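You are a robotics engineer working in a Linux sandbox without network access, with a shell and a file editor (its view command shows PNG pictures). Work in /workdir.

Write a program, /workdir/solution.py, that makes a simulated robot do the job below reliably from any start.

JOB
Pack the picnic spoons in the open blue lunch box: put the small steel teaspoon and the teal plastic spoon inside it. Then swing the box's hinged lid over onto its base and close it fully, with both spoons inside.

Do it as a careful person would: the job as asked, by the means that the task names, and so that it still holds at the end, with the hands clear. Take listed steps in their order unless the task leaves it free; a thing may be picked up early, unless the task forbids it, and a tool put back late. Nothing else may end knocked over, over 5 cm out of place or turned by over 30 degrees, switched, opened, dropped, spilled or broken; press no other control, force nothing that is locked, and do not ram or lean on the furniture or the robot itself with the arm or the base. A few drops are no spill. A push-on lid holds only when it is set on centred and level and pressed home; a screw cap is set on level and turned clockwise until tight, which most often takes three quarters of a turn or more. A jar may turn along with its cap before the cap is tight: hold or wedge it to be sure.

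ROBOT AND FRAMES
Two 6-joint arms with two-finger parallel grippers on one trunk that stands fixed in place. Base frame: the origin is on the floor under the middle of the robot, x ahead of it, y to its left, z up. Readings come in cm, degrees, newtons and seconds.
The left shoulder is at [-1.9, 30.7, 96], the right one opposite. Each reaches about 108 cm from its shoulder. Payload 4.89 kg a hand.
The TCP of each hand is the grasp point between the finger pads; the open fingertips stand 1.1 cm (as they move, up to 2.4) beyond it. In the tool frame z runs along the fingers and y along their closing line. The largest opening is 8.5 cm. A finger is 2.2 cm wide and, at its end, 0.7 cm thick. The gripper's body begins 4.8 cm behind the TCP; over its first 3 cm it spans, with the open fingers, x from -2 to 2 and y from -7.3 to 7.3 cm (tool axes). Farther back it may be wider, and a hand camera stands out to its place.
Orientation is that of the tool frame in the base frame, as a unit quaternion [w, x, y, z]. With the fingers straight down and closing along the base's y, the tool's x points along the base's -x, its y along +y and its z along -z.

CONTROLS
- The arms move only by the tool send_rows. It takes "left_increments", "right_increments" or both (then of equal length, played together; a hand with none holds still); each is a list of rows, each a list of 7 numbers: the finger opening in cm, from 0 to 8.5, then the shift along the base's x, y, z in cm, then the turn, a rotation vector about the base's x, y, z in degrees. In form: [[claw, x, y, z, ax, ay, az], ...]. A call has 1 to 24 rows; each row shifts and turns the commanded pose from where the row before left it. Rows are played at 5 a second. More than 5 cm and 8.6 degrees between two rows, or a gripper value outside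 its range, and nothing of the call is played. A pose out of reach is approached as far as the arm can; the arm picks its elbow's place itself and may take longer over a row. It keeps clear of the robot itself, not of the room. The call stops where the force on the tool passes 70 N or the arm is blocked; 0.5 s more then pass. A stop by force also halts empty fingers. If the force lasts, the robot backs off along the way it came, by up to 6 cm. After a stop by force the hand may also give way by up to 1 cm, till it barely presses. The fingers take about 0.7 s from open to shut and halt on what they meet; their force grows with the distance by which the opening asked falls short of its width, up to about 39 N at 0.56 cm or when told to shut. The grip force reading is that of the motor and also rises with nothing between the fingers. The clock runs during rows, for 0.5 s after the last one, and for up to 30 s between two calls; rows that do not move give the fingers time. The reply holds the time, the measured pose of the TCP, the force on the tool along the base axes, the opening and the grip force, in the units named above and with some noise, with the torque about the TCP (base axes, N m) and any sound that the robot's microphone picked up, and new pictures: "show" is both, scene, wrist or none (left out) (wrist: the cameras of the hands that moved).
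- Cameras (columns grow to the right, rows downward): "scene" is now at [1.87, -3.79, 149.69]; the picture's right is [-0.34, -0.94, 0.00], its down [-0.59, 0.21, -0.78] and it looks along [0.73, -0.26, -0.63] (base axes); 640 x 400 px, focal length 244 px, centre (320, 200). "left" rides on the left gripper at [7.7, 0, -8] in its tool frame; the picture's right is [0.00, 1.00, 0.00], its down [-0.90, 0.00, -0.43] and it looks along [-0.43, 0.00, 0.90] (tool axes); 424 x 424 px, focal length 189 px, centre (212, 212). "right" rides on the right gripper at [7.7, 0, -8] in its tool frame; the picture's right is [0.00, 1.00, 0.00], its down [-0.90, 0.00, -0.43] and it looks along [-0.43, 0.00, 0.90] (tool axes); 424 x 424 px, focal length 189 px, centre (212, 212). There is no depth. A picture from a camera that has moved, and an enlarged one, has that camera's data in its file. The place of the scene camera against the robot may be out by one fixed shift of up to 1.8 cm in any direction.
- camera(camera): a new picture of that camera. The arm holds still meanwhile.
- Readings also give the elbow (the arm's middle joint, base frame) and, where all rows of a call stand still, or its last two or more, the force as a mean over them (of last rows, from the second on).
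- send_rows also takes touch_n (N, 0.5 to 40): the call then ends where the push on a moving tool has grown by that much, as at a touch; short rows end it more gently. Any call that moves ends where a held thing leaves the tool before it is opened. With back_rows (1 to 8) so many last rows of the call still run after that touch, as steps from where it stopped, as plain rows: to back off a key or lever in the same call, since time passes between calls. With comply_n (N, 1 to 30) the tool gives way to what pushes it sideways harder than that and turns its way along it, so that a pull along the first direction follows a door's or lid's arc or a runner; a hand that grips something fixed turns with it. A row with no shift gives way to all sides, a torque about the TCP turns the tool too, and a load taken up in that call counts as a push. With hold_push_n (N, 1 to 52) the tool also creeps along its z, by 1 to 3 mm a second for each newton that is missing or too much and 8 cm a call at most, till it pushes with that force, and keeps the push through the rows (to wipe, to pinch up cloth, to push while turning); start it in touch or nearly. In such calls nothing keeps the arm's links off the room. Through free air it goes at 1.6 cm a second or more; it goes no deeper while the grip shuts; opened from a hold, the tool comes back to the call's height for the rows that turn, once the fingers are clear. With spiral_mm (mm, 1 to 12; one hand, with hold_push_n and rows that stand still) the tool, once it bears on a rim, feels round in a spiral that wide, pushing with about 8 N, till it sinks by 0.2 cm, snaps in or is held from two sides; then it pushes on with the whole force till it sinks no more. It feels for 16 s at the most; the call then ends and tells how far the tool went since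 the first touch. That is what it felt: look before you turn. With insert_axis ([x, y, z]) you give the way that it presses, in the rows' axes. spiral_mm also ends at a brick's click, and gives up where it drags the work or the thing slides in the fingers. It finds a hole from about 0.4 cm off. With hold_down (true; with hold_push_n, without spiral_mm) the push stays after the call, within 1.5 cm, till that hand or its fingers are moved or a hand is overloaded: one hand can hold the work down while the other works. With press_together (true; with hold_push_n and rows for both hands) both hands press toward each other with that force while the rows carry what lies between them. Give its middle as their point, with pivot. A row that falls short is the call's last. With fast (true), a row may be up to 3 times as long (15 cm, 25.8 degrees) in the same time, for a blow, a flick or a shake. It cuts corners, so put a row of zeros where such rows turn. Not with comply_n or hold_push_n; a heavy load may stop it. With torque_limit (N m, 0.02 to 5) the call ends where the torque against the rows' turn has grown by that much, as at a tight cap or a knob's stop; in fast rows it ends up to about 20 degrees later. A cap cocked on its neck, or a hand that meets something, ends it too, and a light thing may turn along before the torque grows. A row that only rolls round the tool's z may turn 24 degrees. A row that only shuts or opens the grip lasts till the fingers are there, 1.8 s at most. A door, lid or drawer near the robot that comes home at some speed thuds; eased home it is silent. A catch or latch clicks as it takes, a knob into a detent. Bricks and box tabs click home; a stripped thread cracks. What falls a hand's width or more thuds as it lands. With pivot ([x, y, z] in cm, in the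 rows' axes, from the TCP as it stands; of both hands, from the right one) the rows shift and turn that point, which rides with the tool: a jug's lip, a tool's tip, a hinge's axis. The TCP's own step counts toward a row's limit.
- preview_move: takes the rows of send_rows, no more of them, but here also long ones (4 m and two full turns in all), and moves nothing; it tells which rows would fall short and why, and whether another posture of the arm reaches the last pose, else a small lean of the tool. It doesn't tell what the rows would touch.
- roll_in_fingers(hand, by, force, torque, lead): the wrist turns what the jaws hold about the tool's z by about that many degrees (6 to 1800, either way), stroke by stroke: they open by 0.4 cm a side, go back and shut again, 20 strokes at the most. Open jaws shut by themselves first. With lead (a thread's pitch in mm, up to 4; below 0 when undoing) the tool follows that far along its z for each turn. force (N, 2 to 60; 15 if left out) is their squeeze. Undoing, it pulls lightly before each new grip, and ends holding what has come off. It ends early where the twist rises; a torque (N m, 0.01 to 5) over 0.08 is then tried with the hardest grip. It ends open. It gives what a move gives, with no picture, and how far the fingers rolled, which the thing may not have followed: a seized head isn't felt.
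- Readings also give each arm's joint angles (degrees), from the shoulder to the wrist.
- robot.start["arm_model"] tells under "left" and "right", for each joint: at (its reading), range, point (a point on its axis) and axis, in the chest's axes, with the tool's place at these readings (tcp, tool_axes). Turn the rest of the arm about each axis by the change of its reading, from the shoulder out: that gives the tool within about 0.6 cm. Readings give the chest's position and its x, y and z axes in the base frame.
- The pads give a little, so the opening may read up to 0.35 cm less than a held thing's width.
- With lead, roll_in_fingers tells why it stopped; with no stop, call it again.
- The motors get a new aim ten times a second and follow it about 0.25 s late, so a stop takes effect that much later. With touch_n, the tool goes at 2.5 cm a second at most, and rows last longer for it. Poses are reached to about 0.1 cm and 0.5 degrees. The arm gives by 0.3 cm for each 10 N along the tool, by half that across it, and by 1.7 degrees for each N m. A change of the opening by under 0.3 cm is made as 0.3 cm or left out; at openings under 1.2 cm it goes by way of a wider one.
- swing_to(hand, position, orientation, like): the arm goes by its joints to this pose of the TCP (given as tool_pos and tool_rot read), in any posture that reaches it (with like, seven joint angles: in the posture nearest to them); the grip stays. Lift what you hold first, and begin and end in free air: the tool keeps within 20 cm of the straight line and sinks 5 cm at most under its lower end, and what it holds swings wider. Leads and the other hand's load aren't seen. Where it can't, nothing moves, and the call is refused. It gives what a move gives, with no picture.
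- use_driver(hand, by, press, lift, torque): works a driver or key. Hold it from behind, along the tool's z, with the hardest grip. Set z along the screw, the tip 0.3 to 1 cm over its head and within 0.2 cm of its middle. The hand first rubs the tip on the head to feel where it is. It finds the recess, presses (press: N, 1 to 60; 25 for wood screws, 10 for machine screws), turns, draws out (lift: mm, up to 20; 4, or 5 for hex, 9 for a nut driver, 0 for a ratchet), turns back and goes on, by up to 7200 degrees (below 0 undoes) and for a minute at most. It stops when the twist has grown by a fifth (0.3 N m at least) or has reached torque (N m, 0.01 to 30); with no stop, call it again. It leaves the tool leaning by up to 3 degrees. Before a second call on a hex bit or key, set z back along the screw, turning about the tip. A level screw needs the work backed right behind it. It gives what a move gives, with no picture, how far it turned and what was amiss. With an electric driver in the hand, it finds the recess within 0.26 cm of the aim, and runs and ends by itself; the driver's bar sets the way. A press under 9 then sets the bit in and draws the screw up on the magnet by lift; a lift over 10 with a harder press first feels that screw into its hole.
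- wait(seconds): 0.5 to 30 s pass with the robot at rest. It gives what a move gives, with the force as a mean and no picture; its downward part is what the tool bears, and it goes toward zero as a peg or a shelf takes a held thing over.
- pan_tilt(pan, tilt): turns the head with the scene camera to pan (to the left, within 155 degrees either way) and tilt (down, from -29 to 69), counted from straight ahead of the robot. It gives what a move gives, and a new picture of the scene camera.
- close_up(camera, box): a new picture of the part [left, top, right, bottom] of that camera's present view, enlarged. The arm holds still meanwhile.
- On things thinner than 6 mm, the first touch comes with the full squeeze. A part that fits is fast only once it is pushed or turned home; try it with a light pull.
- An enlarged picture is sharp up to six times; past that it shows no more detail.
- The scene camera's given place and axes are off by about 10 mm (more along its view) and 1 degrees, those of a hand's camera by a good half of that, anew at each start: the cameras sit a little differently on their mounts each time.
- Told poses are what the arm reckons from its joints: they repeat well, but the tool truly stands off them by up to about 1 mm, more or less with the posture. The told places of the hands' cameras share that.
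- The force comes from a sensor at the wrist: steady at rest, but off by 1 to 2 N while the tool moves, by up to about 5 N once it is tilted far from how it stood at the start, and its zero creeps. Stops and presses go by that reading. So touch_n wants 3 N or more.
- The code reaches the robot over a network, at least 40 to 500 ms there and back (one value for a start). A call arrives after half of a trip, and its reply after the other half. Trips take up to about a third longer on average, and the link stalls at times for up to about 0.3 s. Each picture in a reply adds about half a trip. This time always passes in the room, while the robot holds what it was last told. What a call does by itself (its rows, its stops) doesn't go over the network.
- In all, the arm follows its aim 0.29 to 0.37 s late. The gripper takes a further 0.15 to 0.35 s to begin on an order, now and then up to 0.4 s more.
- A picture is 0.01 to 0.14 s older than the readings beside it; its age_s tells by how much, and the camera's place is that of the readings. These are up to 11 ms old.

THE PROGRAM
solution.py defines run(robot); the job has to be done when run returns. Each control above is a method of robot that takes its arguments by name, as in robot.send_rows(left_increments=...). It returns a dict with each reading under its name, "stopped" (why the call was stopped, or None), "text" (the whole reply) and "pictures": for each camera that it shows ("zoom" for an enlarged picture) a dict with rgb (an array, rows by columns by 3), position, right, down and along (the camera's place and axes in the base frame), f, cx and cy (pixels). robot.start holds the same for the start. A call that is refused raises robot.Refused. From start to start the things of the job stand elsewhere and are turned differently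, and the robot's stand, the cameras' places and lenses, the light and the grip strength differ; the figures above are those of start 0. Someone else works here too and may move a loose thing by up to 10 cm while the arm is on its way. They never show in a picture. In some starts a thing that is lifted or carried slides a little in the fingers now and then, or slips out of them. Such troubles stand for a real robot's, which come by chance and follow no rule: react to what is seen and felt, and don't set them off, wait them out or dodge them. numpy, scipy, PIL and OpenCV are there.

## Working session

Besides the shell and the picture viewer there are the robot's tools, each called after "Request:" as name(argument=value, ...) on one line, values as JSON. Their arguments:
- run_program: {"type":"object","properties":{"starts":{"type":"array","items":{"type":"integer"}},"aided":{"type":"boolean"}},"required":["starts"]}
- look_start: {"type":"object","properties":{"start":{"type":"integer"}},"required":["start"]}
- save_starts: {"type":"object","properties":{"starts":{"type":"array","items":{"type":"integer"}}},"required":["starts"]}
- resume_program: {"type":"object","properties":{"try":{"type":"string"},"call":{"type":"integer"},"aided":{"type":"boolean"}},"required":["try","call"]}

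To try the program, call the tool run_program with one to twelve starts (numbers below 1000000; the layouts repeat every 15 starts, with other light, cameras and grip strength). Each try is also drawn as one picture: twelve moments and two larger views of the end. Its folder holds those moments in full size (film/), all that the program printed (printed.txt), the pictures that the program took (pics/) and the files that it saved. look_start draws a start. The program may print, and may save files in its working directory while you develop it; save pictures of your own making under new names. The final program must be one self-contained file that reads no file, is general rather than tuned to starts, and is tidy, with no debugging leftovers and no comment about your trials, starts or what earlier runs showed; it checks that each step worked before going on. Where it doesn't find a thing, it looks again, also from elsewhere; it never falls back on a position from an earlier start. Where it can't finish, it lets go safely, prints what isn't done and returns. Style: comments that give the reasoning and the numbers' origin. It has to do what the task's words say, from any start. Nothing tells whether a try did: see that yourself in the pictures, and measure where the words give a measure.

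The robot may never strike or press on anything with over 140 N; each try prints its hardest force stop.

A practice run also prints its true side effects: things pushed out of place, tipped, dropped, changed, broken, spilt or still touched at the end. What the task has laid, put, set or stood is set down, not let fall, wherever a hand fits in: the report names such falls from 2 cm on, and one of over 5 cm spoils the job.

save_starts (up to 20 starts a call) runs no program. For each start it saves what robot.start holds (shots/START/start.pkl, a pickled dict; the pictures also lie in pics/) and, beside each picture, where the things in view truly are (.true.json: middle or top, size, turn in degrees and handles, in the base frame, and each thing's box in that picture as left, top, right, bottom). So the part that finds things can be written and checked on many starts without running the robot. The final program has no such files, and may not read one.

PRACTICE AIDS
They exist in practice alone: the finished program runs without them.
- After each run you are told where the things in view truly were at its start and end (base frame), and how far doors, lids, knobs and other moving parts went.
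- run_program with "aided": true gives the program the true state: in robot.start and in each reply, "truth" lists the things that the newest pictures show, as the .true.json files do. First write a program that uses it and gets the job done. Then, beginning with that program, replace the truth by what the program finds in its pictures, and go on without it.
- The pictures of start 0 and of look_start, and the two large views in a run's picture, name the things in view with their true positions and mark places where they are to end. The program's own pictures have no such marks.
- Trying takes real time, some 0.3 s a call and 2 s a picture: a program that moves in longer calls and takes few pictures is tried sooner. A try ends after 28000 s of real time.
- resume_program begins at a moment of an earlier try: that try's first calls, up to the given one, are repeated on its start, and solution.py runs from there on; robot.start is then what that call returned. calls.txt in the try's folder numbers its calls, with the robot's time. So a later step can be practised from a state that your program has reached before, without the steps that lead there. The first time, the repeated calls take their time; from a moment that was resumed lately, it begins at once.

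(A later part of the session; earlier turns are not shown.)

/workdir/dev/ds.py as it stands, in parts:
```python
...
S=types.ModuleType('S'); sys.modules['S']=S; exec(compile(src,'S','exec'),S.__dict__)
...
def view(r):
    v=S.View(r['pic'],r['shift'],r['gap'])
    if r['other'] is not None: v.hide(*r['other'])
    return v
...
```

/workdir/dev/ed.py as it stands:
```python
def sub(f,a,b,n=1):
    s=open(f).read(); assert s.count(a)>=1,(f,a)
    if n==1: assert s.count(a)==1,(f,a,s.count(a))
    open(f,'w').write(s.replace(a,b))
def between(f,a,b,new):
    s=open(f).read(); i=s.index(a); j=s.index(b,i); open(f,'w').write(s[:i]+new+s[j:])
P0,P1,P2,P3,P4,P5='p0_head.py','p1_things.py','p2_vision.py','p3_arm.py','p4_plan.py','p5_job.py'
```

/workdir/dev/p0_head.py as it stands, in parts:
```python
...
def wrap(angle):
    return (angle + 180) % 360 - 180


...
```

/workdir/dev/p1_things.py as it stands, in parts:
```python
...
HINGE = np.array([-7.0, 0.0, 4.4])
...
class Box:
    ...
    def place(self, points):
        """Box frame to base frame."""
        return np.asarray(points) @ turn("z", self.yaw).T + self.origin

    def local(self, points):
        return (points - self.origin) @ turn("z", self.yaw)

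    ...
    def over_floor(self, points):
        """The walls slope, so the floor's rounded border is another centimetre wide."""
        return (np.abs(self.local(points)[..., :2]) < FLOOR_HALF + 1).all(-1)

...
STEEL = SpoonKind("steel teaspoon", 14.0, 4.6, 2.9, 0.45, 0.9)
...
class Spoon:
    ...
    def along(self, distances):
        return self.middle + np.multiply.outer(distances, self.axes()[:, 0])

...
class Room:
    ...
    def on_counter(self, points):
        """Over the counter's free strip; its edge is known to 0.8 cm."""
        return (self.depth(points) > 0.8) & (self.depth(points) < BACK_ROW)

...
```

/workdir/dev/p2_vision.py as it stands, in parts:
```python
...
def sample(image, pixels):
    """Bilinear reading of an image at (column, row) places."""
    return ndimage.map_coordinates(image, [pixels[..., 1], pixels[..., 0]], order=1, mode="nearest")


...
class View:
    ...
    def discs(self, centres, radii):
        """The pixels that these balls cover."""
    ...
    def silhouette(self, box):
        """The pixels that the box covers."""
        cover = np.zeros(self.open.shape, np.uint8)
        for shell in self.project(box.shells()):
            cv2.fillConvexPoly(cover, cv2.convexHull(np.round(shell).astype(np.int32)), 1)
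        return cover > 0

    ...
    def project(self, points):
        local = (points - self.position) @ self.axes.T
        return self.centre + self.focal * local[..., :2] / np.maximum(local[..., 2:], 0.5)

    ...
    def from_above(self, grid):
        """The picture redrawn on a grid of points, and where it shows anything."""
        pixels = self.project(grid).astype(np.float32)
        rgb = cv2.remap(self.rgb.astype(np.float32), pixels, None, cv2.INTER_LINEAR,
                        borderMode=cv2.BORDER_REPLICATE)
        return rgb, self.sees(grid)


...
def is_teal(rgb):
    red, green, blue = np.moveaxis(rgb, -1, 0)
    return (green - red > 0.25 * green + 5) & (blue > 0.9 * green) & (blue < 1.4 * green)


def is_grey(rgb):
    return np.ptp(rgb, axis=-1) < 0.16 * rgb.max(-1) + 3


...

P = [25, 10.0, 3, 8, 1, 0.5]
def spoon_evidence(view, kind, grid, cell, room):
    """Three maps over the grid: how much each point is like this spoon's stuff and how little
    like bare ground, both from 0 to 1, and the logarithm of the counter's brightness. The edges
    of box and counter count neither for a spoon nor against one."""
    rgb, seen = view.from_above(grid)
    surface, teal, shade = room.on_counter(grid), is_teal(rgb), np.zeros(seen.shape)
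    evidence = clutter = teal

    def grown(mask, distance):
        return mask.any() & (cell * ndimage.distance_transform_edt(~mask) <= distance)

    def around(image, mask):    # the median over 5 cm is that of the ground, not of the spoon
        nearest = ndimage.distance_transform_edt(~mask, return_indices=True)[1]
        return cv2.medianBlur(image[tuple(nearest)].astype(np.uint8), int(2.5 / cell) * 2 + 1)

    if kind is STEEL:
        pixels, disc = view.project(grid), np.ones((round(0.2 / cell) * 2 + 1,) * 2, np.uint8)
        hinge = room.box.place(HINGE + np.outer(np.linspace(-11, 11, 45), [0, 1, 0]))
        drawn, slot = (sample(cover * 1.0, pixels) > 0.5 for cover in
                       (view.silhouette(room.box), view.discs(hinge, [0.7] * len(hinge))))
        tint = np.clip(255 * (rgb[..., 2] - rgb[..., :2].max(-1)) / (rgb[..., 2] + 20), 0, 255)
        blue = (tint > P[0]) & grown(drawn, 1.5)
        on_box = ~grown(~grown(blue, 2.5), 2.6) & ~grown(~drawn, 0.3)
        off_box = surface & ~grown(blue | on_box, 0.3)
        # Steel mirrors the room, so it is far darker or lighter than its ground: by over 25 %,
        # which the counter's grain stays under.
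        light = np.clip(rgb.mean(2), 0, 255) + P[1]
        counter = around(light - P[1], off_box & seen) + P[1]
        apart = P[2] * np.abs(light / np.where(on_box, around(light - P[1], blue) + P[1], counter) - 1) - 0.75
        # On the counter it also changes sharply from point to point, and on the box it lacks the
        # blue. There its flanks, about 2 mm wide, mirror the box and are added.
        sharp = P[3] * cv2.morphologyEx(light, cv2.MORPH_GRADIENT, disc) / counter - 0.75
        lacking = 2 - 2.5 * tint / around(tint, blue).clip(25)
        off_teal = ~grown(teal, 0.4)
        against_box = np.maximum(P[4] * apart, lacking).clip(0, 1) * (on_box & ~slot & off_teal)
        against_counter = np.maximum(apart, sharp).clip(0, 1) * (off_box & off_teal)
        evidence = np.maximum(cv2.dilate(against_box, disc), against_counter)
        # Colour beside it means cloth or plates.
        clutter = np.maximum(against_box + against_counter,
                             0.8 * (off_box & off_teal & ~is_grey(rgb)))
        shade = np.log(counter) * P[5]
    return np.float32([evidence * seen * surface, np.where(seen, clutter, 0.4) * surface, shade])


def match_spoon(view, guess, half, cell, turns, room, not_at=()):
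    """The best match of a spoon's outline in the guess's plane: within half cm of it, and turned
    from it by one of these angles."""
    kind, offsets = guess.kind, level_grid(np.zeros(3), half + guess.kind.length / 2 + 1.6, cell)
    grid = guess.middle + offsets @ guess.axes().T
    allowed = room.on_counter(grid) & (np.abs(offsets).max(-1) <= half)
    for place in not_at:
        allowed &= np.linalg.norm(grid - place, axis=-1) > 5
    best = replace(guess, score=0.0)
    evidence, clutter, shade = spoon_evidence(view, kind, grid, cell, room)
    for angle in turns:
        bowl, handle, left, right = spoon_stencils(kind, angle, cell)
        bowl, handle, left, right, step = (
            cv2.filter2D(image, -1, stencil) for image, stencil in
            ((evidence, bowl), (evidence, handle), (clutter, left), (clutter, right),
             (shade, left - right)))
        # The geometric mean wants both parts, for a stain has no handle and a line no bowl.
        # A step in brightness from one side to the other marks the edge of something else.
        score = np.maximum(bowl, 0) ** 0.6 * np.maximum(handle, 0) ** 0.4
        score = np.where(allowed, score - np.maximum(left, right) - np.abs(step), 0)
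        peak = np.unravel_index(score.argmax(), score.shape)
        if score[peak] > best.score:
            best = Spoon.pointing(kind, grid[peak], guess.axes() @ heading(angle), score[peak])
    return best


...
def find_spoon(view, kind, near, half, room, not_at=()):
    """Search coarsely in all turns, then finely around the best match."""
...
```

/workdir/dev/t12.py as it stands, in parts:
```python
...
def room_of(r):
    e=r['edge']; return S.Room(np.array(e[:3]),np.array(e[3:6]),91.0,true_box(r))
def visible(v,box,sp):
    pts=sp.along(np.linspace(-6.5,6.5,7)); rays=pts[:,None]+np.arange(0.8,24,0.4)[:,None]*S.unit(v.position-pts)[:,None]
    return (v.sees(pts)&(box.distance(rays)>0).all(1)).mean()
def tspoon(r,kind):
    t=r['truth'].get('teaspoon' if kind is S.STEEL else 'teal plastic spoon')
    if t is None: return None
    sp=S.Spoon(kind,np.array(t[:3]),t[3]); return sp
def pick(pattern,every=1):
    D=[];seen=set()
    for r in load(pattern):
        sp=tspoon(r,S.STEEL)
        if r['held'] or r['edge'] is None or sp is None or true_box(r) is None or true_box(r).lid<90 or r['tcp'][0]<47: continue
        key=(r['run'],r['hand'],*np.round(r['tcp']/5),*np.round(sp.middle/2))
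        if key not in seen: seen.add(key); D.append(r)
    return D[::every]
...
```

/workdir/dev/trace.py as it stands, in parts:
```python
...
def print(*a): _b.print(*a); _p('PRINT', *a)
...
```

```bash
cd /workdir/dev; cat p5_job.py
```

```text
# ---------------------------------------------------------------- the job

GOOD_OVERLAP = 0.85     # a right fit of the box gives over 0.9, a wrong one under 0.8
FAIR_SCORE = 0.4        # from afar a spoon still scores 0.5; this is worth a closer look
GOOD_SCORE = 0.54       # from close by a spoon scores over 0.6, other things under 0.5
RELAY_COST = 12.0       # a second grasp is worth sparing this many degrees of lean
HARD_PICK = 50.0        # the cost of 30 degrees of pitch; from here on a pinch is unsure
PRESS_LIMIT = 55.0      # a catch takes up to 40 N at its tab, so up to 50 N just behind it


class Job:
    def __init__(self, robot):
        self.arms = Arms(robot)
        self.room = None
        self.plan = None
        self.height_doubt = 10.0    # cm; shrinks once the counter is seen, and again once touched
        self.spoons = {}            # where each loose spoon was last seen or lost
        self.views = []
        self.packed = set()
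        self.held = None            # the Grasp, while a spoon is in the fingers
        self.shut = False
        self.worker = "right"

    # ---- moving

    def balls(self, hand):
        if self.held and self.held.hand == hand:
            return self.held.balls()
        return hand_balls(self.arms.gap[hand])

    def travel(self, hand, goal):
        """Move through free air to the pose, with the other hand parked."""
        if hand != self.worker:
            self.route_to(self.worker, PARKED[self.worker])
            self.worker = hand
        self.route_to(hand, goal)

    def route_to(self, hand, goal):
        loaded = bool(self.held) and self.held.hand == hand
        for _ in range(3):
            start = self.arms.pose(hand)
            if stride(start, goal) < 0.4:
                return
            if start[2] < self.room.height + 6:     # a stop has left the fingers among the spoons
                self.arms.follow(hand, [backed_off(start, 2), backed_off(start, 5)], step=1.0)
                start = self.arms.pose(hand)
            path = self.plan.route(hand, start, goal, self.balls(hand),
                                   self.arms.balls(other(hand)), loaded)
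            self.arms.follow(hand, path, step=3.0 if loaded else 4.0)
            if loaded:
                self.check_hold()
        if np.linalg.norm(goal[:3] - self.arms.pose(hand)[:3]) > 1:
            raise Setback(f"the {hand} hand did not get to its place")

    def check_hold(self):
        """Either handle keeps the fingers at least 0.45 cm apart."""
        hand, kind = self.held.hand, self.held.kind
        if self.arms.opening(hand) < 0.25 or "left the tool" in str(self.arms.reading["stopped"]):
            self.note_lost()
            self.held = None
            raise Setback(f"the {kind.name} slipped out of the fingers")

    def note_lost(self):
        """The held spoon is to be looked for under the hand; no score marks that as a guess."""
        below = np.append(self.arms.pose(self.held.hand)[:2], self.room.height + SPOON_MID_HEIGHT)
        self.spoons[self.held.kind] = Spoon(self.held.kind, below, 0.0)

    # ---- looking

    def look(self, hand):
        """A new view from the hand, without the spoon in the fingers."""
        view = self.arms.look(hand)
        self.views.append(view)
        if self.held:
            _, centres, radii = arm_at(self.held.hand, self.arms.pose(self.held.hand),
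                                       self.held.balls())
            spoon = slice(len(hand_balls(0)), len(self.held.balls()))
            view.hide(centres[spoon], radii[spoon] + 0.5)
        return view

    def go_and_see(self, hands, points, ranges, near=None, whole_box=False):
        """Bring whichever of the hands does it best to look at the points, and name that hand."""
        options = [(*self.plan.viewpoint(hand, points, ranges,
                                         self.arms.pose(hand) if near is None else near,
                                         self.balls(hand), self.arms.gap[hand], whole_box), hand)
                   for hand in hands]
        cost, pose, hand = min(options, key=lambda option: option[0])
        if not np.isfinite(cost):
            raise Setback("no hand can look there")
        self.travel(hand, pose)
        return hand

    def furnish(self, views, box):
        """Set the room up from wide views, with the counter at the box's foot. True if done."""
        edge = find_front_edge(views, box.origin[2])
        if edge:
            self.room = Room(*edge, box.origin[2], box, find_bottle(views, box.origin[2]))
            self.plan = Planner(self.room)
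        return bool(edge)

    def survey(self):
        """Find counter, box and bottle from the parking places, or from others near them."""
        for hand in HANDS:
            self.arms.follow(hand, [PARKED[hand]])
            self.arms.calibrate(hand)
            self.arms.grip(hand, 0.0)
        for change in ([0, 0, 0, 0, 0, 0], [0, 0, 4, 0, 10, 0], [0, 0, 4, 0, -14, 0]):
            for hand in HANDS:
                self.arms.follow(hand, [PARKED[hand] + change])
            views = [self.look(hand) for hand in HANDS]
            box, overlap = find_box(views, USUAL_COUNTER_HEIGHT, self.height_doubt)
            if overlap > GOOD_OVERLAP - 0.1 and self.furnish(views, box):
                # The box's size in a nearer view gives the counter's height better.
                self.height_doubt = 1.5
                self.attempt(self.view_box, HANDS, [LID_OPEN])
                self.furnish(views, self.room.box)
                return
        raise CannotFinish("the open lunch box was not found on the counter")

    def refit_box(self, views, lids):
        """Take the box's place from these views if they show enough of it. True if they do."""
        known = self.room.box
        for lid in lids:
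            box, overlap = find_box(views, self.room.height, self.height_doubt, lid, known)
            if overlap > GOOD_OVERLAP and sum(len(outline_of(box, view)) for view in views) > 30:
                if box.lid < 20:    # a shut box looks the same from the front and from behind
                    box.yaw = known.yaw + wrap(2 * (box.yaw - known.yaw)) / 2
                self.room.box = box
                return True
        return False

    def view_box(self, hands, lids):
        """Find the box from above, from elsewhere if need be."""
        for ranges in ((36, 42), (48, 55)):
            points = self.room.box.shells()[:, ::7].reshape(-1, 3)
            hand = self.go_and_see(hands, points, ranges, whole_box=True)
            if self.refit_box([self.look(hand)], lids):
                return
        self.travel(hand, PARKED[hand])
        if not self.refit_box([self.look(hand) for hand in HANDS], lids):
            raise CannotFinish("the lunch box is lost from sight or has fallen over")

    def approach_box(self, plan, lids):
        """Go to the first of the poses that plan() gives with a hand, and return both once the
        box is seen to stand where the plan has it. If it doesn't, find it and plan anew."""
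        confirmed = False
        for _ in range(4):
            hand, poses = plan()
            self.travel(hand, poses[0])
            box = self.room.box
            if confirmed or all(outline_holds(box, self.look(eye)) for eye in HANDS):
                return hand, poses
            self.view_box([hand], lids)
            confirmed = np.linalg.norm(self.room.box.shells() - box.shells(), axis=-1).max() < 1.5
        raise Setback("the box keeps moving")

    def on_counter(self, points):
        depth = self.room.depth(points)
        return (depth > 0.8) & (depth < BACK_ROW)

    def in_box(self, points):
        return (np.abs(self.room.box.local(points)[..., :2]) < FLOOR_HALF + 1.0).all(-1)

    def counter_point(self, y):
        """The middle of the counter's free strip at this distance to the left."""
        return (self.room.edge + 18 * self.room.inward + y * np.cross(UP, self.room.inward)
                ) * [1, 1, 0] + (self.room.height + SPOON_MID_HEIGHT) * UP

    def search(self, kind, not_at):
        """Sweep the counter for a spoon, noting the other one on the way."""
        for y in (12, -12, 34, -36):
            middle = self.counter_point(y)
            view = self.look(self.go_and_see(["left" if y > 0 else "right"],
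                                             level_grid(middle, 15, 15).reshape(-1, 3), (40, 46)))
            for sought in self.unpacked():
                if sought in self.spoons:
                    continue
                spoon = find_spoon(view, sought, middle, 26, self.on_counter, not_at=not_at)
                if spoon.score > FAIR_SCORE:
                    self.spoons[sought] = spoon
            if kind in self.spoons:
                return
        raise Setback(f"the {kind.name} was not found")

    def take_stock(self):
        """Look into the box and note which spoons lie wholly on its floor."""
        for _ in range(3):
            before = self.room.box
            floor = level_grid(np.zeros(3), 1, 1).reshape(-1, 3) * [3.5, 7.5, 0] + 1.2 * UP
            hand = self.go_and_see(HANDS, before.place(floor), (26, 32))
            view = self.look(hand)
            if not self.refit_box([view], [LID_OPEN]):
                self.view_box(HANDS, [LID_OPEN])
            elif np.linalg.norm(self.room.box.origin - before.origin) < 3:
                break
        box, self.packed = self.room.box, set()
        for kind in (STEEL, TEAL):
            spoon = find_spoon(view, kind, box.place((FLOOR_HEIGHT + SPOON_MID_HEIGHT) * UP), 13,
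                               self.in_box, in_box=True)
            if spoon.score > GOOD_SCORE:
                self.spoons[kind] = spoon
                if self.in_box(spoon.along([-kind.length / 2, kind.length / 2])).all():
                    self.packed.add(kind)
                    del self.spoons[kind]

    # ---- the spoons

    def unpacked(self):
        return [kind for kind in (STEEL, TEAL) if kind not in self.packed]

    def bare_counter(self, spoon):
        """Spots on the counter between the spoon and the box, and a function that tells how much
        bare counter there is around points, were the spoon away. It is bare where two thirds of
        the views so far show grey; blue has no vote, as the lid may be in the way."""
        cell = 0.5
        grid = level_grid(self.counter_point((spoon.middle + self.room.box.origin)[1] / 2), 36, cell)
        bare = sum((seen & ~is_blue(rgb)) * np.where(is_grey(rgb), 1, -2)
                   for rgb, seen in (view.from_above(grid) for view in self.views)) > 0
        for lying in (spoon, *self.spoons.values()):
            under = np.linalg.norm(grid[:, :, None] - lying.spine(), axis=-1).min(-1) < 2.5
            bare[under] = lying.kind is spoon.kind
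        spare = cell * ndimage.distance_transform_edt(np.pad(bare & self.on_counter(grid), 1))
        return (grid[::5, ::5].reshape(-1, 3),
                lambda points: sample(spare, 1 + (points - grid[0, 0])[..., 1::-1] / cell))

    def choose_move(self, spoon):
        """Straight into the box, unless that takes far more lean than a pick alone does."""
        move = self.plan.into_box(spoon)
        if cost_of(move) > self.plan.pick_cost(spoon) + 2 * RELAY_COST:
            relayed = self.plan.relay(spoon, *self.bare_counter(spoon))
            if cost_of(relayed) + RELAY_COST < cost_of(move):
                return relayed
        if move is None:
            raise Setback(f"no hand can take the {spoon.kind.name} where it lies")
        return move

    def slide(self, spoon):
        """Draw the spoon to a better place under a fingertip. False if there is no way to."""
        plan = self.plan.slide(spoon, self.bare_counter(spoon)[1])
        if plan is None:
            return False
        arms, (hand, pose, shift) = self.arms, plan
        arms.grip(hand, 0.0)
        self.travel(hand, backed_off(pose, APPROACH))
        arms.follow(hand, [backed_off(pose, 2)], step=2.0)
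        if arms.feel_down(hand, 3.0 + self.height_doubt):
            # The pad grips better than the counter. A spoon rocks down by about 2 mm under it,
            # so 4 mm more leave a push of 6 to 13 N.
            arms.rise(hand, -0.4)
            arms.follow(hand, [shifted(arms.pose(hand), shift)], step=0.6)
            self.spoons[spoon.kind] = replace(spoon, middle=spoon.middle + shift)
        pose = arms.pose(hand)
        arms.follow(hand, [backed_off(pose, 2), backed_off(pose, CARRY_HEIGHT)], step=2.0)
        return True

    def close_in(self, kind):
        """Find the spoon and look at it from close above, until two looks agree."""
        not_at = []
        for _ in range(7):
            if kind not in self.spoons:
                self.search(kind, not_at)
            guess = self.spoons.pop(kind)
            # Best is the camera that is about to be there anyway.
            hands, near, move = HANDS, None, self.plan.into_box(guess)
            if move:
                hands, near = [move.grasp.hand], backed_off(self.pick_pose(move, guess), APPROACH)
            hand = self.go_and_see(hands, guess.along(np.linspace(-8, 8, 5)),
                                   (22, 27) if guess.score else (32,), near)
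            ground = ground_under(self.room, guess.middle)
            spoon = find_spoon(self.look(hand), kind,
                               np.append(guess.middle[:2], ground + SPOON_MID_HEIGHT), 13,
                               self.on_counter, in_box=ground > self.room.height)
            agree = (guess.score and np.linalg.norm(spoon.middle - guess.middle) < 2
                     and abs(wrap(spoon.yaw - guess.yaw)) < 15)
            if spoon.score > (GOOD_SCORE if agree else FAIR_SCORE):
                self.spoons[kind] = spoon
                if agree:
                    return spoon
            elif guess.score:
                not_at.append(guess.middle)
        raise Setback(f"the {kind.name} was not found")

    def pick_pose(self, move, spoon):
        ground = ground_under(self.room, spoon.along(move.grasp.at))
        return move.grasp.pose(spoon.middle, spoon.yaw, move.pick_roll, ground, PICK_GAP)

    def pick(self, move, spoon):
        arms, hand, pose = self.arms, move.grasp.hand, self.pick_pose(move, spoon)
        arms.grip(hand, PICK_GAP)
        self.travel(hand, backed_off(pose, APPROACH))
        arms.follow(hand, [backed_off(pose, 2)], step=2.0)
        touched = arms.feel_down(hand, 2.0 + self.height_doubt + 0.7)
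        error = arms.pose(hand)[2] - pose[2]
        if touched and error < self.height_doubt + 0.4:
            # Upright pads slide freely 1.5 mm off the ground and still cover the handle. Rolled
            # ones shut along a slope, so they are set down lightly to end as low as can be.
            arms.rise(hand, 0.15 - 2.0 * np.sin(np.radians(abs(move.pick_roll))))
            arms.grip(hand, 0.0)
        if not 0.3 < arms.opening(hand) < 1.6 or arms.gap[hand]:
            arms.rise(hand, 0.5)
            arms.grip(hand, PICK_GAP)
            arms.follow(hand, [backed_off(pose, 2), backed_off(pose, APPROACH)], step=2.0)
            raise Setback(f"the fingers missed the {move.grasp.kind.name}")
        self.held = move.grasp
        if self.height_doubt > 0.3:
            self.room.height += error
            self.height_doubt = 0.3
        # A spoon at the counter's edge is brought in over the counter as it is lifted.
        pose = arms.pose(hand)
        inward = shifted(pose, np.clip(6 - self.room.depth(spoon.middle), 0, 5) * self.room.inward)
        if self.plan.clearance(hand, inward, self.balls(hand)) > 1:
            pose = inward
        arms.follow(hand, [backed_off(pose, 2), backed_off(pose, CARRY_HEIGHT)], step=1.0)
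        self.check_hold()

    def release(self):
        """Open just clear of the ground, which a leaning finger would else dig into, and rise."""
        hand, self.held = self.held.hand, None
        self.arms.rise(hand, 0.3)
        self.arms.grip(hand, RELEASE_GAP)
        self.arms.rise(hand, CARRY_HEIGHT, step=1.0)

    def set_down(self, pose):
        """Lower the spoon until it lies at the pose, and let go."""
        arms, hand = self.arms, self.held.hand
        start = arms.pose(hand)[2]
        arms.feel_down(hand, start - pose[2] + 0.8)
        self.check_hold()
        if arms.pose(hand)[2] - pose[2] > 1.5:
            arms.rise(hand, start + 1.5 - arms.pose(hand)[2], step=1.0)
            self.check_hold()
            raise Setback(f"the {self.held.kind.name} met something on the way down")
        self.release()

    def put_on_counter(self, place, roll):
        pose = self.held.pose(place.middle, place.yaw, roll, self.room.height, HELD_GAP)
        self.travel(self.held.hand, shifted(pose, CARRY_HEIGHT * UP))
        self.set_down(pose)
        self.spoons[place.kind] = place

    def put_in_box(self, spoon):
        """Carry the spoon over its lane and set it down once the box is seen to be under it."""
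        def over_lane():
            cost, roll, yaw = self.plan.placing_in_box(self.held, spoon)
            if not np.isfinite(cost):
                raise Setback("the hand does not fit into the box like this")
            pose = self.held.pose(lane_middle(self.room.box, spoon.kind), yaw, roll,
                                  self.room.height + FLOOR_HEIGHT, HELD_GAP)
            return self.held.hand, [shifted(pose, (CARRY_HEIGHT - FLOOR_HEIGHT) * UP), pose]

        self.set_down(self.approach_box(over_lane, [LID_OPEN])[1][1])
        self.spoons[spoon.kind] = Spoon(spoon.kind, lane_middle(self.room.box, spoon.kind), 0.0)

    def pack(self, kind):
        """One go at getting this spoon into the box, by way of the counter if that is better.
        After a setback it goes back to where it lay, for a fresh grasp."""
        for _ in range(3):
            spoon = self.close_in(kind)
            if self.plan.pick_cost(spoon) > HARD_PICK and self.slide(spoon):
                continue
            move = self.choose_move(spoon)
            try:
                self.pick(move, spoon)
                if move.place is None:
                    return self.put_in_box(spoon)
                self.put_on_counter(move.place, move.place_roll)
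            except Setback:
                self.plan.failures[move.grasp.style()] += 1
                if self.held:
                    self.put_on_counter(spoon, move.pick_roll)
                raise

    # ---- the lid

    def swing_lid(self):
        hand, poses = self.approach_box(self.plan.lid_swing, [LID_OPEN])
        self.arms.follow(hand, poses[1:], step=1.0)
        self.arms.rise(hand, 5)

    def press_lid(self):
        """Press behind the catch in small steps until it takes. True if the lid is home."""
        arms = self.arms
        hand, (_, pose) = self.approach_box(
            lambda: self.plan.lid_press({hand: arms.pose(hand) for hand in HANDS}), [0.0])
        pose[2] += self.room.height - self.room.box.origin[2]
        clicks = arms.clicks
        # Unlatched, the lid rests on the catch, 0.55 cm higher here than when it is home.
        if not arms.feel_down(hand, 7.5) or arms.pose(hand)[2] - pose[2] > 1.3:
            arms.rise(hand, 6)
            return False
        resting, pressed = arms.pose(hand)[2], 0.0
        # The arm gives 0.3 cm for 10 N, so each step adds 10 N at most.
        while arms.lift_force(hand) < PRESS_LIMIT - 8 and pressed < 4 and not arms.clicks > clicks:
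            arms.send(hand, [[0, 0, -0.3, 0, 0, 0], [0] * 6, [0] * 6])
            pressed += 0.3
        arms.send(hand, [[0, 0, -0.2, 0, 0, 0], [0] * 6, [0] * 6])
        arms.rise(hand, pressed + 1.0, step=0.5)
        # A lid that has not caught springs back: feel how high it now lies.
        arms.feel_down(hand, 2.5)
        lying = arms.pose(hand)[2]
        arms.rise(hand, 6)
        return resting - lying > 0.3 or lying - pose[2] < 0.25

    def shut_lid(self):
        for hand in HANDS:
            self.arms.grip(hand, 0.0)
        if self.room.box.lid > 60:
            self.swing_lid()
        self.room.box = replace(self.room.box, lid=0.0)
        self.view_box([self.worker], [0.0, LID_OPEN, 45.0])
        if self.room.box.lid > 60 or not self.press_lid():
            raise Setback("the lid is not shut yet")
        self.shut = True

    # ---- all of it

    def attempt(self, step, *arguments):
        try:
            step(*arguments)
        except Setback as setback:
            print(f"Trying again: {setback}.")
            self.let_go()

    def work(self):
        self.survey()
        goes = {STEEL: 0, TEAL: 0}
        while self.unpacked():
            # Taking turns lets the other spoon make room for one that gives trouble.
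            kind = min(self.unpacked(), key=goes.get)
            goes[kind] += 1
            if goes[kind] > 8:
                raise CannotFinish(f"the {kind.name} could not be got into the box")
            self.attempt(self.pack, kind)
            self.attempt(self.take_stock)
        for _ in range(4):
            self.attempt(self.shut_lid)
            if self.shut:
                return
        raise CannotFinish("the lid would not shut")

    def let_go(self):
        """Set a spoon that is still held down on whatever is under it."""
        if self.held:
            hand = self.held.hand
            self.arms.feel_down(hand, self.arms.pose(hand)[2] - self.room.height)
            self.note_lost()
            self.release()

    def withdraw(self):
        if self.room:
            self.let_go()
            try:
                self.route_to(self.worker, PARKED[self.worker])
            except (CannotFinish, Setback):
                self.arms.rise(self.worker, 8)


def run(robot):
    job = Job(robot)
    try:
        job.work()
    except (CannotFinish, Setback, robot.Refused) as trouble:
        print(f"Stopped: {trouble}.")
    job.withdraw()
    undone = [f"the {kind.name} is not in the box" for kind in job.unpacked()]
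    undone += [] if job.shut else ["the lid is not shut"]
    print("Not done: " + "; ".join(undone) + "." if undone
          else "Done: both spoons are in the lunch box and its lid is latched.")
```

```bash
cd /workdir/dev; cat t14.py; echo ------; cat t12.py; echo -----; cat t13.py; echo ----; cat trace.py; cat ed.py; cat build.sh; ls /workdir; ls /workdir/runs 2>/dev/null | head -50
```

```text
from t12 import *
import t12
if not os.path.exists('c2.pkl') or 'new' in sys.argv:
    t12.D=D=[r for p in('011_*','012_*','013_*') for r in pick(p,1)]+pick('010_*',2); t12.FALSE=True; t12.KIND=S.STEEL
    def cand(i):
        r=D[i]; v=view(r); room=room_of(r); sp=tspoon(r,S.STEEL); out=[]; dist=np.linalg.norm(sp.middle-v.position)
        if visible(v,room.box,sp)>0.8 and dist<55 and sp.middle[2]<92.9:
            f=S.find_spoon(v,S.STEEL,sp.middle,2,room)
            out.append(('in' if room.box.over_floor(sp.middle) else 'near' if dist<37 else 'far',i,f.middle,f.yaw,f.tilt,f.score))
        f=S.find_spoon(v,S.STEEL,v.at_height(v.centre-[0,70],91.7),20,room,not_at=list(sp.along([-7,-3,0,3,7])))
        if f.score>0.3: out.append(('F',i,f.middle,f.yaw,f.tilt,f.score))
        return out
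    S.P[:]=[25,10.,3,8,1,0.2]; S.cv2.setNumThreads(1)
    with Pool(2) as p: C=[x for o in p.map(cand,range(len(D))) for x in o]
    C=[c for c in C if c[0]=='F' or c[-1]<0.88]
    pickle.dump((C,{c[1]:D[c[1]] for c in C}),open('c2.pkl','wb')); print(len(D),len(C))
C,D=pickle.load(open('c2.pkl','rb')); V={i:view(r) for i,r in D.items()}
def one(P):
    S.P[:]=P; R=[]
    for t,i,m,yaw,tilt,_ in C:
        room=room_of(D[i]); f=S.match_spoon(V[i],S.Spoon(S.STEEL,m,yaw,0,tilt),0.6,0.1,[-2,0,2],room)
        R.append((t,round(float(f.score),2),D[i]['run'][:3]+D[i]['run'][9:],D[i]['n'],round(np.linalg.norm(m-V[i].position)),m[:2],room.box.local(m)[:2],round(tilt)))
    print(P,*[f"{c} {sorted((x[1] for x in R if x[0]==c),reverse=c=='F')[:5 if c!='F' else 8]}" for c in('near','far','in','F')],flush=True); return R
S.cv2.setNumThreads(1)
with Pool(2) as p: RR=p.map(one,eval(sys.argv[1]))
R=RR[0]
for x in sorted((x for x in R if x[0]!='F'),key=lambda x:x[1])[:5]+sorted((x for x in R if x[0]=='F'),key=lambda x:-x[1])[:8]: print(*x)
------
# evaluate the spoon detector on logged views
from ds import *
from multiprocessing import Pool
np.set_printoptions(precision=1,suppress=True)
def room_of(r):
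    e=r['edge']; return S.Room(np.array(e[:3]),np.array(e[3:6]),91.0,true_box(r))
def visible(v,box,sp):
    pts=sp.along(np.linspace(-6.5,6.5,7)); rays=pts[:,None]+np.arange(0.8,24,0.4)[:,None]*S.unit(v.position-pts)[:,None]
    return (v.sees(pts)&(box.distance(rays)>0).all(1)).mean()
def tspoon(r,kind):
    t=r['truth'].get('teaspoon' if kind is S.STEEL else 'teal plastic spoon')
    if t is None: return None
    sp=S.Spoon(kind,np.array(t[:3]),t[3]); return sp
def pick(pattern,every=1):
    D=[];seen=set()
    for r in load(pattern):
        sp=tspoon(r,S.STEEL)
        if r['held'] or r['edge'] is None or sp is None or true_box(r) is None or true_box(r).lid<90 or r['tcp'][0]<47: continue
        key=(r['run'],r['hand'],*np.round(r['tcp']/5),*np.round(sp.middle/2))
        if key not in seen: seen.add(key); D.append(r)
    return D[::every]
def ev(i):
    r=D[i]; v=view(r); room=room_of(r); sp=tspoon(r,KIND); out=[]
    if sp is None: return out
    dist=np.linalg.norm(sp.middle-v.position); vis=visible(v,room.box,sp)
    if vis>0.8 and dist<55:
        f=S.find_spoon(v,KIND,sp.middle,3,room)
        cat='lean' if sp.middle[2]>92.9 else 'in' if room.box.over_floor(sp.middle) else 'by' if room.box.distance(sp.spine()+[0,0,8]).min()<4 else 'out'
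        out.append((cat,round(f.score,2),r['run'][4:],r['n'],round(dist),f.middle-sp.middle,round(S.wrap(f.yaw-sp.yaw)),round(f.tilt)))
    if FALSE:
        c=v.at_height(v.centre-[0,70],91.7)
        f=S.find_spoon(v,KIND,c,20,room,not_at=list(sp.along([-6,0,6])))
        out.append(('F',round(f.score,2),r['run'][4:],r['n'],round(np.linalg.norm(f.middle-v.position)),f.middle[:2],room.box.local(f.middle)[:2],round(f.tilt)))
    return out
if __name__=='__main__':
    D=[r for p in sys.argv[1].split(',') for r in pick(p,int(sys.argv[2]))]; FALSE='F' in sys.argv; KIND=S.TEAL if 'teal' in sys.argv else S.STEEL
    S.cv2.setNumThreads(1); print(len(D))
    with Pool(2) as p: R=[x for o in p.map(ev,range(len(D))) for x in o]
    for cat in ('out','in','by','lean','F'):
        X=sorted((x for x in R if x[0]==cat),key=lambda x:x[1]*(-1 if cat=='F' else 1))
        if X: print(cat,len(X),'median',np.median([x[1] for x in X]),'wrongly tilted',sum(x[-1]!=0 for x in X) if cat not in('lean','F') else '')
        for x in X[:(8 if cat in('lean','F','by') else 4)]: print('  ',*x[1:])
-----
from t12 import *
cols=[]
for a in sys.argv[1:]:
    run,n,*xy=a.split(':'); r=[r for r in load('0*_start'+run) if r['n']==int(n)][-1]
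    v=view(r); room=room_of(r); sp=tspoon(r,S.STEEL); c=sp.middle if not xy else np.array([*map(float,xy),91.7])
    g=S.level_grid(room.lying_at(c),10,0.1); rgb,_=v.from_above(g); e,cl,sh=S.spoon_evidence(v,S.STEEL,g,0.1,room)
    cols.append(np.vstack([(rgb*1.3).clip(0,255),np.dstack([cl*255,e*255,(sh-sh.mean())*250+100]).clip(0,255)]))
Image.fromarray(np.hstack(cols).astype('uint8')).save('../v/a.png')
----


# ---- dev tracer
import time as _t, builtins as _b
np.set_printoptions(precision=1, suppress=True, linewidth=200)
_log = open('trace.txt', 'w', buffering=1)
def _p(*a): _b.print(*a, file=_log)
def print(*a): _b.print(*a); _p('PRINT', *a)
def _s(x):
    if isinstance(x, Spoon): return f'{x.kind.name[:4]}{x.middle} {wrap(x.yaw):.0f} s={x.score:.2f}'
    if isinstance(x, Box): return f'box{x.origin} {wrap(x.yaw):.1f} lid {x.lid:.0f}'
    if isinstance(x, Grasp): return f'{x.hand} at{x.at:.1f} f{x.flip} p{x.pitch}'
    if isinstance(x, Move): return f'move {x.cost:.0f} {_s(x.grasp)} r{x.pick_roll},{x.place_roll} {_s(x.place)}'
    if isinstance(x, tuple): return ' '.join(_s(y) for y in x)
    if isinstance(x, (float, np.floating)): return f'{x:.2f}'
    return str(x)
def _fn(name):
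    f = globals()[name]
    def g(*a, **k):
        t = _t.process_time(); r = f(*a, **k); _p('   ', name, _s(r), f'{_t.process_time()-t:.1f}s'); return r
    globals()[name] = g
for _n in ('find_spoon', 'find_box', 'mount_error', 'outline_holds', 'find_front_edge', 'find_bottle'): _fn(_n)
def _m(name, ret=False):
    f = getattr(Job, name)
    def g(self, *a, **k):
        if not ret: _p(name, 't', self.arms.reading['time_s']); _J[1] = name
        r = f(self, *a, **k)
        if ret: _p(' ', name, '->', _s(r), _s(self.held) if self.held else '', len(self.packed), f'h={self.room.height:.2f}')
        return r
    setattr(Job, name, g)
for _n in ('pack', 'pick', 'put_in_box', 'put_on_counter', 'set_down', 'swing_lid', 'search', 'view_box', 'bare_counter', 'slide'): _m(_n)
for _n in ('choose_move', 'take_stock', 'press_lid'): _m(_n, True)
import pickle as _pk
_T = {}; _views = open('views.pkl', 'wb'); _look = Arms.look
def _look2(self, hand):
    v = _look(self, hand); p = self.pose(hand); R = rotation_of(p); room = _J[0].room
    _pk.dump(dict(n=_T['n'], hand=hand, pic=dict(_T['pic']), shift=R @ self.mount[hand], gap=self.opening(hand), R=R, tcp=p[:3], step=_J[1], file='', other=self.balls(other(hand)), held=bool(_J[0].held),
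        truth={k: [*x[0], *[y for y in x[1:] if y is not None]] for k, x in _T.items() if k not in ('pic', 'n')}, edge=[*room.edge, *room.inward] if room else None), _views); _views.flush()
    return v
Arms.look = _look2
_J = [None, '']; _init = Job.__init__
def _init2(self, robot): _init(self, robot); _J[0] = self
Job.__init__ = _init2
class _Spy:
    def __init__(s, r): s.r = r; s.start = r.start; s.Refused = r.Refused; s.n = 0; s.last = {}
    def __getattr__(s, name):
        def f(**k):
            r = getattr(s.r, name)(**k); s.n += 1
            if name == 'send_rows':
                h = 'left' if 'left_increments' in k else 'right'
                _p(f'      #{s.n} t{r["time_s"]} {h[0]} n{len(k[h+"_increments"])}', r[h+'_tool_pos'], 'Fz', r[h+'_force'][2], 'gap', r[h+'_finger_gap'], ('STOP ' + r['stopped'][:75]) if r['stopped'] else '', r.get('heard', ''))
            else: _p(f'      #{s.n} {name} {k.get("camera")}')
            for t in r.get('truth', []):
                if t['name'] in ('teaspoon', 'teal plastic spoon', 'lunch box', 'lunch box lid'):
                    v = (t.get('top') or t.get('centre'), t.get('yaw', t.get('now')), t.get('tilt'))
                    key = t['name'] + ('T' if 'top' in t else '')
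                    if s.last.get(key) != v: _p('        TRUE', key, *v)
                    s.last[key] = v
                    if _T.get(key) != v: _T[key] = v
            if name == 'camera': _T['pic'] = r['pictures'][k['camera']]; _T['n'] = s.n
            return r
        return f
_run = run
def run(robot): return _run(_Spy(robot))
def sub(f,a,b,n=1):
    s=open(f).read(); assert s.count(a)>=1,(f,a)
    if n==1: assert s.count(a)==1,(f,a,s.count(a))
    open(f,'w').write(s.replace(a,b))
def between(f,a,b,new):
    s=open(f).read(); i=s.index(a); j=s.index(b,i); open(f,'w').write(s[:i]+new+s[j:])
P0,P1,P2,P3,P4,P5='p0_head.py','p1_things.py','p2_vision.py','p3_arm.py','p4_plan.py','p5_job.py'
#!/bin/bash
cd /workdir/dev; cat p0_head.py p1_things.py p2_vision.py p3_arm.py p4_plan.py p5_job.py > ../solution.py
[ "$1" = dev ] && cat trace.py $2 >> ../solution.py
python3 -m py_compile ../solution.py && rm -rf ../__pycache__ && wc -l ../solution.py
dev
pics
runs
shots
solution.py
start0
v
002_start0
003_start0
004_start0
005_start0
007_start17
007_start19
007_start20
007_start22
007_start25
007_start26
008_start0
009_start1
009_start2
009_start3
009_start4
009_start5
009_start6
009_start7
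010_start10
010_start11
010_start12
010_start13
010_start14
010_start4
010_start8
010_start9
011_start10
011_start12
011_start13
011_start4
011_start5
011_start9
012_start1
012_start2
012_start4
012_start7
013_start27
013_start28
013_start29
013_start30
013_start31
013_start32
013_start33
013_start34
013_start35
013_start49
```

```bash
cd /workdir/dev; time python3 t14.py "[[25,10,3,8,0,0.5]]"
```

```text
[25, 10, 3, 8, 0, 0.5] near [0.64, 0.68, 0.7, 0.73, 0.73] far [0.52, 0.53, 0.62, 0.62, 0.62] in [0.57, 0.62, 0.73, 0.82, 0.83] F [0.66, 0.61, 0.53, 0.51, 0.51, 0.48, 0.48, 0.47]
far 0.52 0127 15 55 [82.   1.2] [ 0.8 22.9] 0
far 0.53 01329 53 55 [78.3 -4.6] [-15.7  -4.6] 0
in 0.57 01349 130 27 [ 92.3 -11.3] [-2.  -0.4] 0
in 0.62 01327 105 28 [ 90.9 -15.5] [-2.7  0.2] 0
far 0.62 01328 35 54 [65.6  7.3] [21.6 -1.7] 0
F 0.66 01330 85 41 [ 68.7 -13.1] [ 6.8 12.5] -19
F 0.61 01010 86 34 [95.7 -5.3] [-21.3  15. ] 0
F 0.53 01335 75 34 [100.6   3.9] [-23.7  -3.1] 0
F 0.51 01335 73 35 [100.2   4.2] [-23.8  -3.6] 0
F 0.51 01010 125 34 [93.1  3.9] [-28.3   8.7] 0
F 0.48 01110 17 34 [93.2  3.7] [-28.3   8.8] 0
F 0.48 01335 71 33 [96.2 16.5] [-31.5 -13.9] 0
F 0.47 01010 48 37 [93.3  3.8] [-28.4   8.8] 0S:489: RuntimeWarning: divide by zero encountered in divide
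S:492: RuntimeWarning: divide by zero encountered in divide
S:492: RuntimeWarning: invalid value encountered in divide
S:495: RuntimeWarning: invalid value encountered in multiply
S:501: RuntimeWarning: divide by zero encountered in log

real	0m24.778s
user	0m23.706s
sys	0m0.824s
```

```bash
cd /workdir/dev; sed -i 's/P = \[25, 10.0, 3, 8, 1, 0.5\]/P = [25, 10.0, 3, 8, 0, 0.5]/' p2_vision.py; python3 t13.py 30:85:68.7:-13.1 10:86:95.7:-5.3 35:75:100.6:3.9 49:130 27:105
```

```text
(no output)
```

View /workdir/v/a.png

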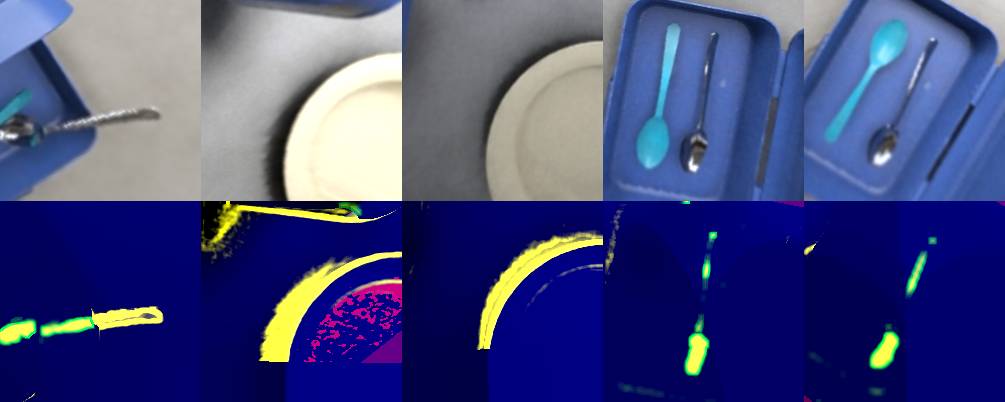

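```bash
cd /workdir/dev; cat > /tmp/e.py <<'EOF'
from ed import *
between(P2,'P = [25, 10.0','def match_spoon','''def spoon_evidence(view, kind, grid, cell, room):
    """Three maps over the grid: how much each point is like this spoon's stuff and how little
    like bare ground, both from 0 to 1, and the logarithm of the counter's brightness. The edges
    of box and counter count neither for a spoon nor against one."""
    rgb, seen = view.from_above(grid)
    surface, teal, shade = room.on_counter(grid), is_teal(rgb), np.zeros(seen.shape)
    evidence = clutter = teal

    def grown(mask, distance):
        return mask.any() & (cell * ndimage.distance_transform_edt(~mask) <= distance)

    def around(image, mask):    # the median over 5 cm is that of the ground, not of the spoon
        nearest = ndimage.distance_transform_edt(~mask, return_indices=True)[1]
        image = image[tuple(nearest)].clip(0, 255).astype(np.uint8)
        return cv2.medianBlur(image, int(2.5 / cell) * 2 + 1).astype(float)

    if kind is STEEL:
        pixels, disc = view.project(grid), np.ones((round(0.2 / cell) * 2 + 1,) * 2, np.uint8)
        hinge = room.box.place(HINGE + np.outer(np.linspace(-11, 11, 45), [0, 1, 0]))
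        drawn, slot = (sample(cover * 1.0, pixels) > 0.5 for cover in
                       (view.silhouette(room.box), view.discs(hinge, [0.7] * len(hinge))))
        tint = 255 * (rgb[..., 2] - rgb[..., :2].max(-1)) / (rgb[..., 2] + 20)
        blue = (tint > 25) & grown(drawn, 1.5)      # the box has about 75, the counter 0
        on_box = ~grown(~grown(blue, 2.5), 2.6) & ~grown(~drawn, 0.3)
        off_box, off_teal = surface & ~grown(blue | on_box, 0.3), ~grown(teal, 0.4)
        # Steel mirrors the room, so it is far darker or lighter than the counter and changes
        # sharply from point to point. The counter's grain stays under 25 % and 10 %; the 10
        # added to both keep the camera's noise in deep shade under that, too.
        light = rgb.mean(2).clip(0, 255)
        counter = around(light, off_box & seen) + 10
        apart = 3 * np.abs((light + 10) / counter - 1) - 0.75
        sharp = 8 * cv2.morphologyEx(light, cv2.MORPH_GRADIENT, disc) / counter - 0.75
        against_counter = np.maximum(apart, sharp).clip(0, 1) * (off_box & off_teal)
        # In the box it lacks the blue, but for its flanks: these 2 mm mirror the box.
        lacking = 2 - 2.5 * tint / around(tint, blue).clip(25)
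        against_box = lacking.clip(0, 1) * (on_box & ~slot & off_teal)
        evidence = np.maximum(cv2.dilate(against_box, disc), against_counter)
        # Colour beside it means cloth or plates.
        clutter = np.maximum(against_box + against_counter,
                             0.8 * (off_box & off_teal & ~is_grey(rgb)))
        shade = np.log(counter)
    return np.float32([evidence * seen * surface, np.where(seen, clutter, 0.4) * surface, shade])


''')
sub(P2,"score - np.maximum(left, right) - np.abs(step), 0)","score - np.maximum(left, right) - np.abs(step) / 2, 0)")
EOF
cp /tmp/e.py e.py; python3 e.py; cat ds.py; cat > t15.py <<'EOF'
from t12 import *
import t12
D=[r for p in('011_*','012_*','013_*') for r in pick(p,1)]
def ev(i):
    r=D[i]; v=view(r); room=room_of(r); out=[]
    b=room.box; c=b.place([0,0,1.1])
    if np.linalg.norm(c-v.position)>36 or visible(v,b,S.Spoon(S.STEEL,c,b.yaw+90))<0.8: return out
    for kind in (S.STEEL,S.TEAL):
        sp=tspoon(r,kind)
        if sp is None: continue
        f=S.find_spoon(v,kind,c,9,room)
        isin=b.over_floor(sp.middle); near=np.linalg.norm(sp.middle[:2]-c[:2])<18
        ends=b.local(f.along([-kind.length/2,kind.length/2]))[:,:2]
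        if isin or not near: out.append((kind.name,bool(isin),round(float(f.score),2),r['run'],r['n'],b.local(f.middle),round(f.tilt),(f.middle-sp.middle)[:2],round(S.wrap(f.yaw-sp.yaw)),np.abs(ends).max(0)))
    return out
S.cv2.setNumThreads(1)
with Pool(2) as p: R=[x for o in p.map(ev,range(len(D))) for x in o]
for kind in (S.STEEL,S.TEAL):
    for isin in (True,False):
        X=sorted((x for x in R if x[0]==kind.name and x[1]==isin),key=lambda x:x[2]*(1 if isin else -1))
        print(kind.name,isin,len(X),'tilted',sum(x[6]!=0 for x in X), 'maxend',np.max([x[-1] for x in X],0) if isin else '')
        for x in X[:5]: print('  ',*x[2:])
EOF
time python3 t15.py
```

```text
"""Dataset of hand views with truth, rebuilt from run folders."""
import re, glob, json, os, pickle, numpy as np
from PIL import Image
src=''.join(open(f'/workdir/dev/{p}').read() for p in ('p0_head.py','p1_things.py','p2_vision.py','p3_arm.py','p4_plan.py','p5_job.py'))
import types, sys
S=types.ModuleType('S'); sys.modules['S']=S; exec(compile(src,'S','exec'),S.__dict__)
num=r'-?\d+\.?\d*(?:e-?\d+)?'
def nums(s): return [float(x) for x in re.findall(num,s)]
def load_run(d):
    if os.path.exists(d+'/views.pkl'):
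        out=[]
        with open(d+'/views.pkl','rb') as f:
            while True:
                try: out.append(pickle.load(f))
                except EOFError: break
        for r in out: r['run']=os.path.basename(d)
        return out
    pics=[p for p in sorted(glob.glob(d+'/pics/*.png')) if not os.path.basename(p).startswith('000')]
    L=open(d+'/trace.txt').read().split('\n')
    truth={}; mount={}; gap={'left':8.5,'right':8.5}; out=[]; k=0; step=''; edge=None; cur=None
    for l in L:
        m=re.match(r'\s+#(\d+) (.*)',l)
        if m:
            if cur is not None: cur['truth']=dict(truth); cur=None
            if m[2].startswith('camera'):
                h=m[2].split()[1]; p=pics[k]; k+=1; assert h in p,(p,l)
                j=json.load(open(p[:-3]+'json')); pic={a:np.array(b) if isinstance(b,list) else b for a,b in j.items()}
                pic['rgb']=np.array(Image.open(p).convert('RGB'))
                R=np.array([pic['right'],pic['down'],pic['along']]).T@S.CAMERA_AXES
                last=h
                if h in mount:
                    cur=dict(run=os.path.basename(d),n=int(m[1]),hand=h,pic=pic,shift=R@mount[h],gap=gap[h],R=R,tcp=pic['position']-R@S.CAMERA_AT,step=step,file=p,other=None,held=0.3<gap[h]<1.5)
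                    out.append(cur)
            else:
                h='left' if ' l n' in l else 'right'; gap[h]=float(re.search(r'gap (\S+)',l)[1])
        elif 'mount_error' in l: mount[last]=np.array(nums(l)[:3])
        elif 'find_front_edge' in l and 'None' not in l: edge=nums(l)
        elif 'TRUE' in l:
            name=l.split('TRUE ')[1].split(' [')[0]; truth[name]=nums(l)
        elif l and l[0]!=' ': step=l.split()[0]
    for r in out:
        r.setdefault('truth',dict(truth)); r['edge']=edge
    return out
def view(r):
    v=S.View(r['pic'],r['shift'],r['gap'])
    if r['other'] is not None: v.hide(*r['other'])
    return v
def true_box(r):
    t=r['truth'].get('lunch box') or r['truth'].get('lunch boxT')
    if t is None: return None
    lid=r['truth'].get('lunch box lid')
    return S.Box(np.array([t[0],t[1],91.0]),t[3]-90,lid[3] if lid else 105)
def true_spoon(r,kind):
    t=r['truth'].get('teaspoon' if kind is S.STEEL else 'teal plastic spoon')
    return None if t is None else S.Spoon(kind,np.array(t[:3]),t[3])
def load(pattern): return [r for d in sorted(glob.glob('/workdir/runs/'+pattern)) for r in load_run(d)]
steel teaspoon True 32 tilted 5 maxend [ 5.5 14.3]
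   0.46 013_start30 75 [4.2 7.4 3.2] 25 [ 0.3 -1. ] 3 [ 4.8 13.7]
   0.48 013_start30 55 [3.9 8.  3.3] 28 [ 0.3 -0.8] 0 [ 5.1 14. ]
   0.5 013_start30 93 [4.6 8.  3.4] 26 [ 0.3 -0.3] 1 [ 5.3 14.3]
   0.5 013_start49 130 [-2.  -0.4  1.1] 0 [ 0.4 -0.1] 6 [2.5 7.4]
   0.61 013_start27 105 [-2.6  0.3  1.1] 0 [ 0.5 -0.2] 5 [3.6 7.2]
steel teaspoon False 15 tilted 0 maxend 
   0.25 011_start10 46 [-10.6  -0.3   0.7] 0 [ 3.8 -9.5] 58 [10.6  7.3]
   0.21 013_start35 33 [11.3 -0.7  0.7] 0 [ -2.1 -30.5] -137 [16.1  5.9]
   0.1 013_start27 68 [ 9.1 -5.9  0.7] 0 [ -3.  -34.8] 102 [10.  12.9]
   0.07 013_start30 29 [-5.9  7.9  1.1] 0 [ -6.4 -22.4] -30 [12.5 10.3]
   0.07 013_start49 109 [8.  6.3 0.7] 0 [  7.3 -34.7] -147 [13.6 10.5]
teal spoon True 31 tilted 0 maxend [2.6 8. ]
   0.54 011_start12 80 [2.1 0.6 1.1] 0 [ 0.6 -0.2] -3 [2.3 7.8]
   0.71 013_start35 109 [ 2.1 -0.1  1.1] 0 [ 0.1 -0.1] 0 [2.2 7.3]
   0.77 011_start10 71 [ 2.1 -0.   1.1] 0 [ 0.1 -0.1] 0 [2.1 7.2]
   0.83 013_start29 50 [2.2 0.1 1.1] 0 [-0.1 -0.2] -1 [2.5 7.3]
   0.84 011_start10 46 [ 2.2 -0.   1.1] 0 [ 0.  -0.3] -1 [2.4 7.2]
teal spoon False 27 tilted 3 maxend 
   0.0 011_start10 26 [ 5.9 -5.4  1.1] 0 [ -4.2 -40.4] -155 [11.3 10.2]
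   0.0 011_start12 57 [-9.8  2.1  0.7] 0 [ 15.3 -13.9] -176 [15.   7.1]
   0.0 011_start13 34 [-4.3 -8.2  1.1] 0 [ 22.3 -37.9] -128 [11.1 10.6]
   0.0 011_start4 34 [ 2.5 -5.9  1.1] 0 [ -1.1 -35.8] -92 [9.7 6.3]
   0.0 011_start5 38 [-7.   3.8  4.7] -24 [ 27.7 -36. ] -113 [13.6  4.2]
real	0m54.541s
user	1m46.215s
sys	0m0.321s
```

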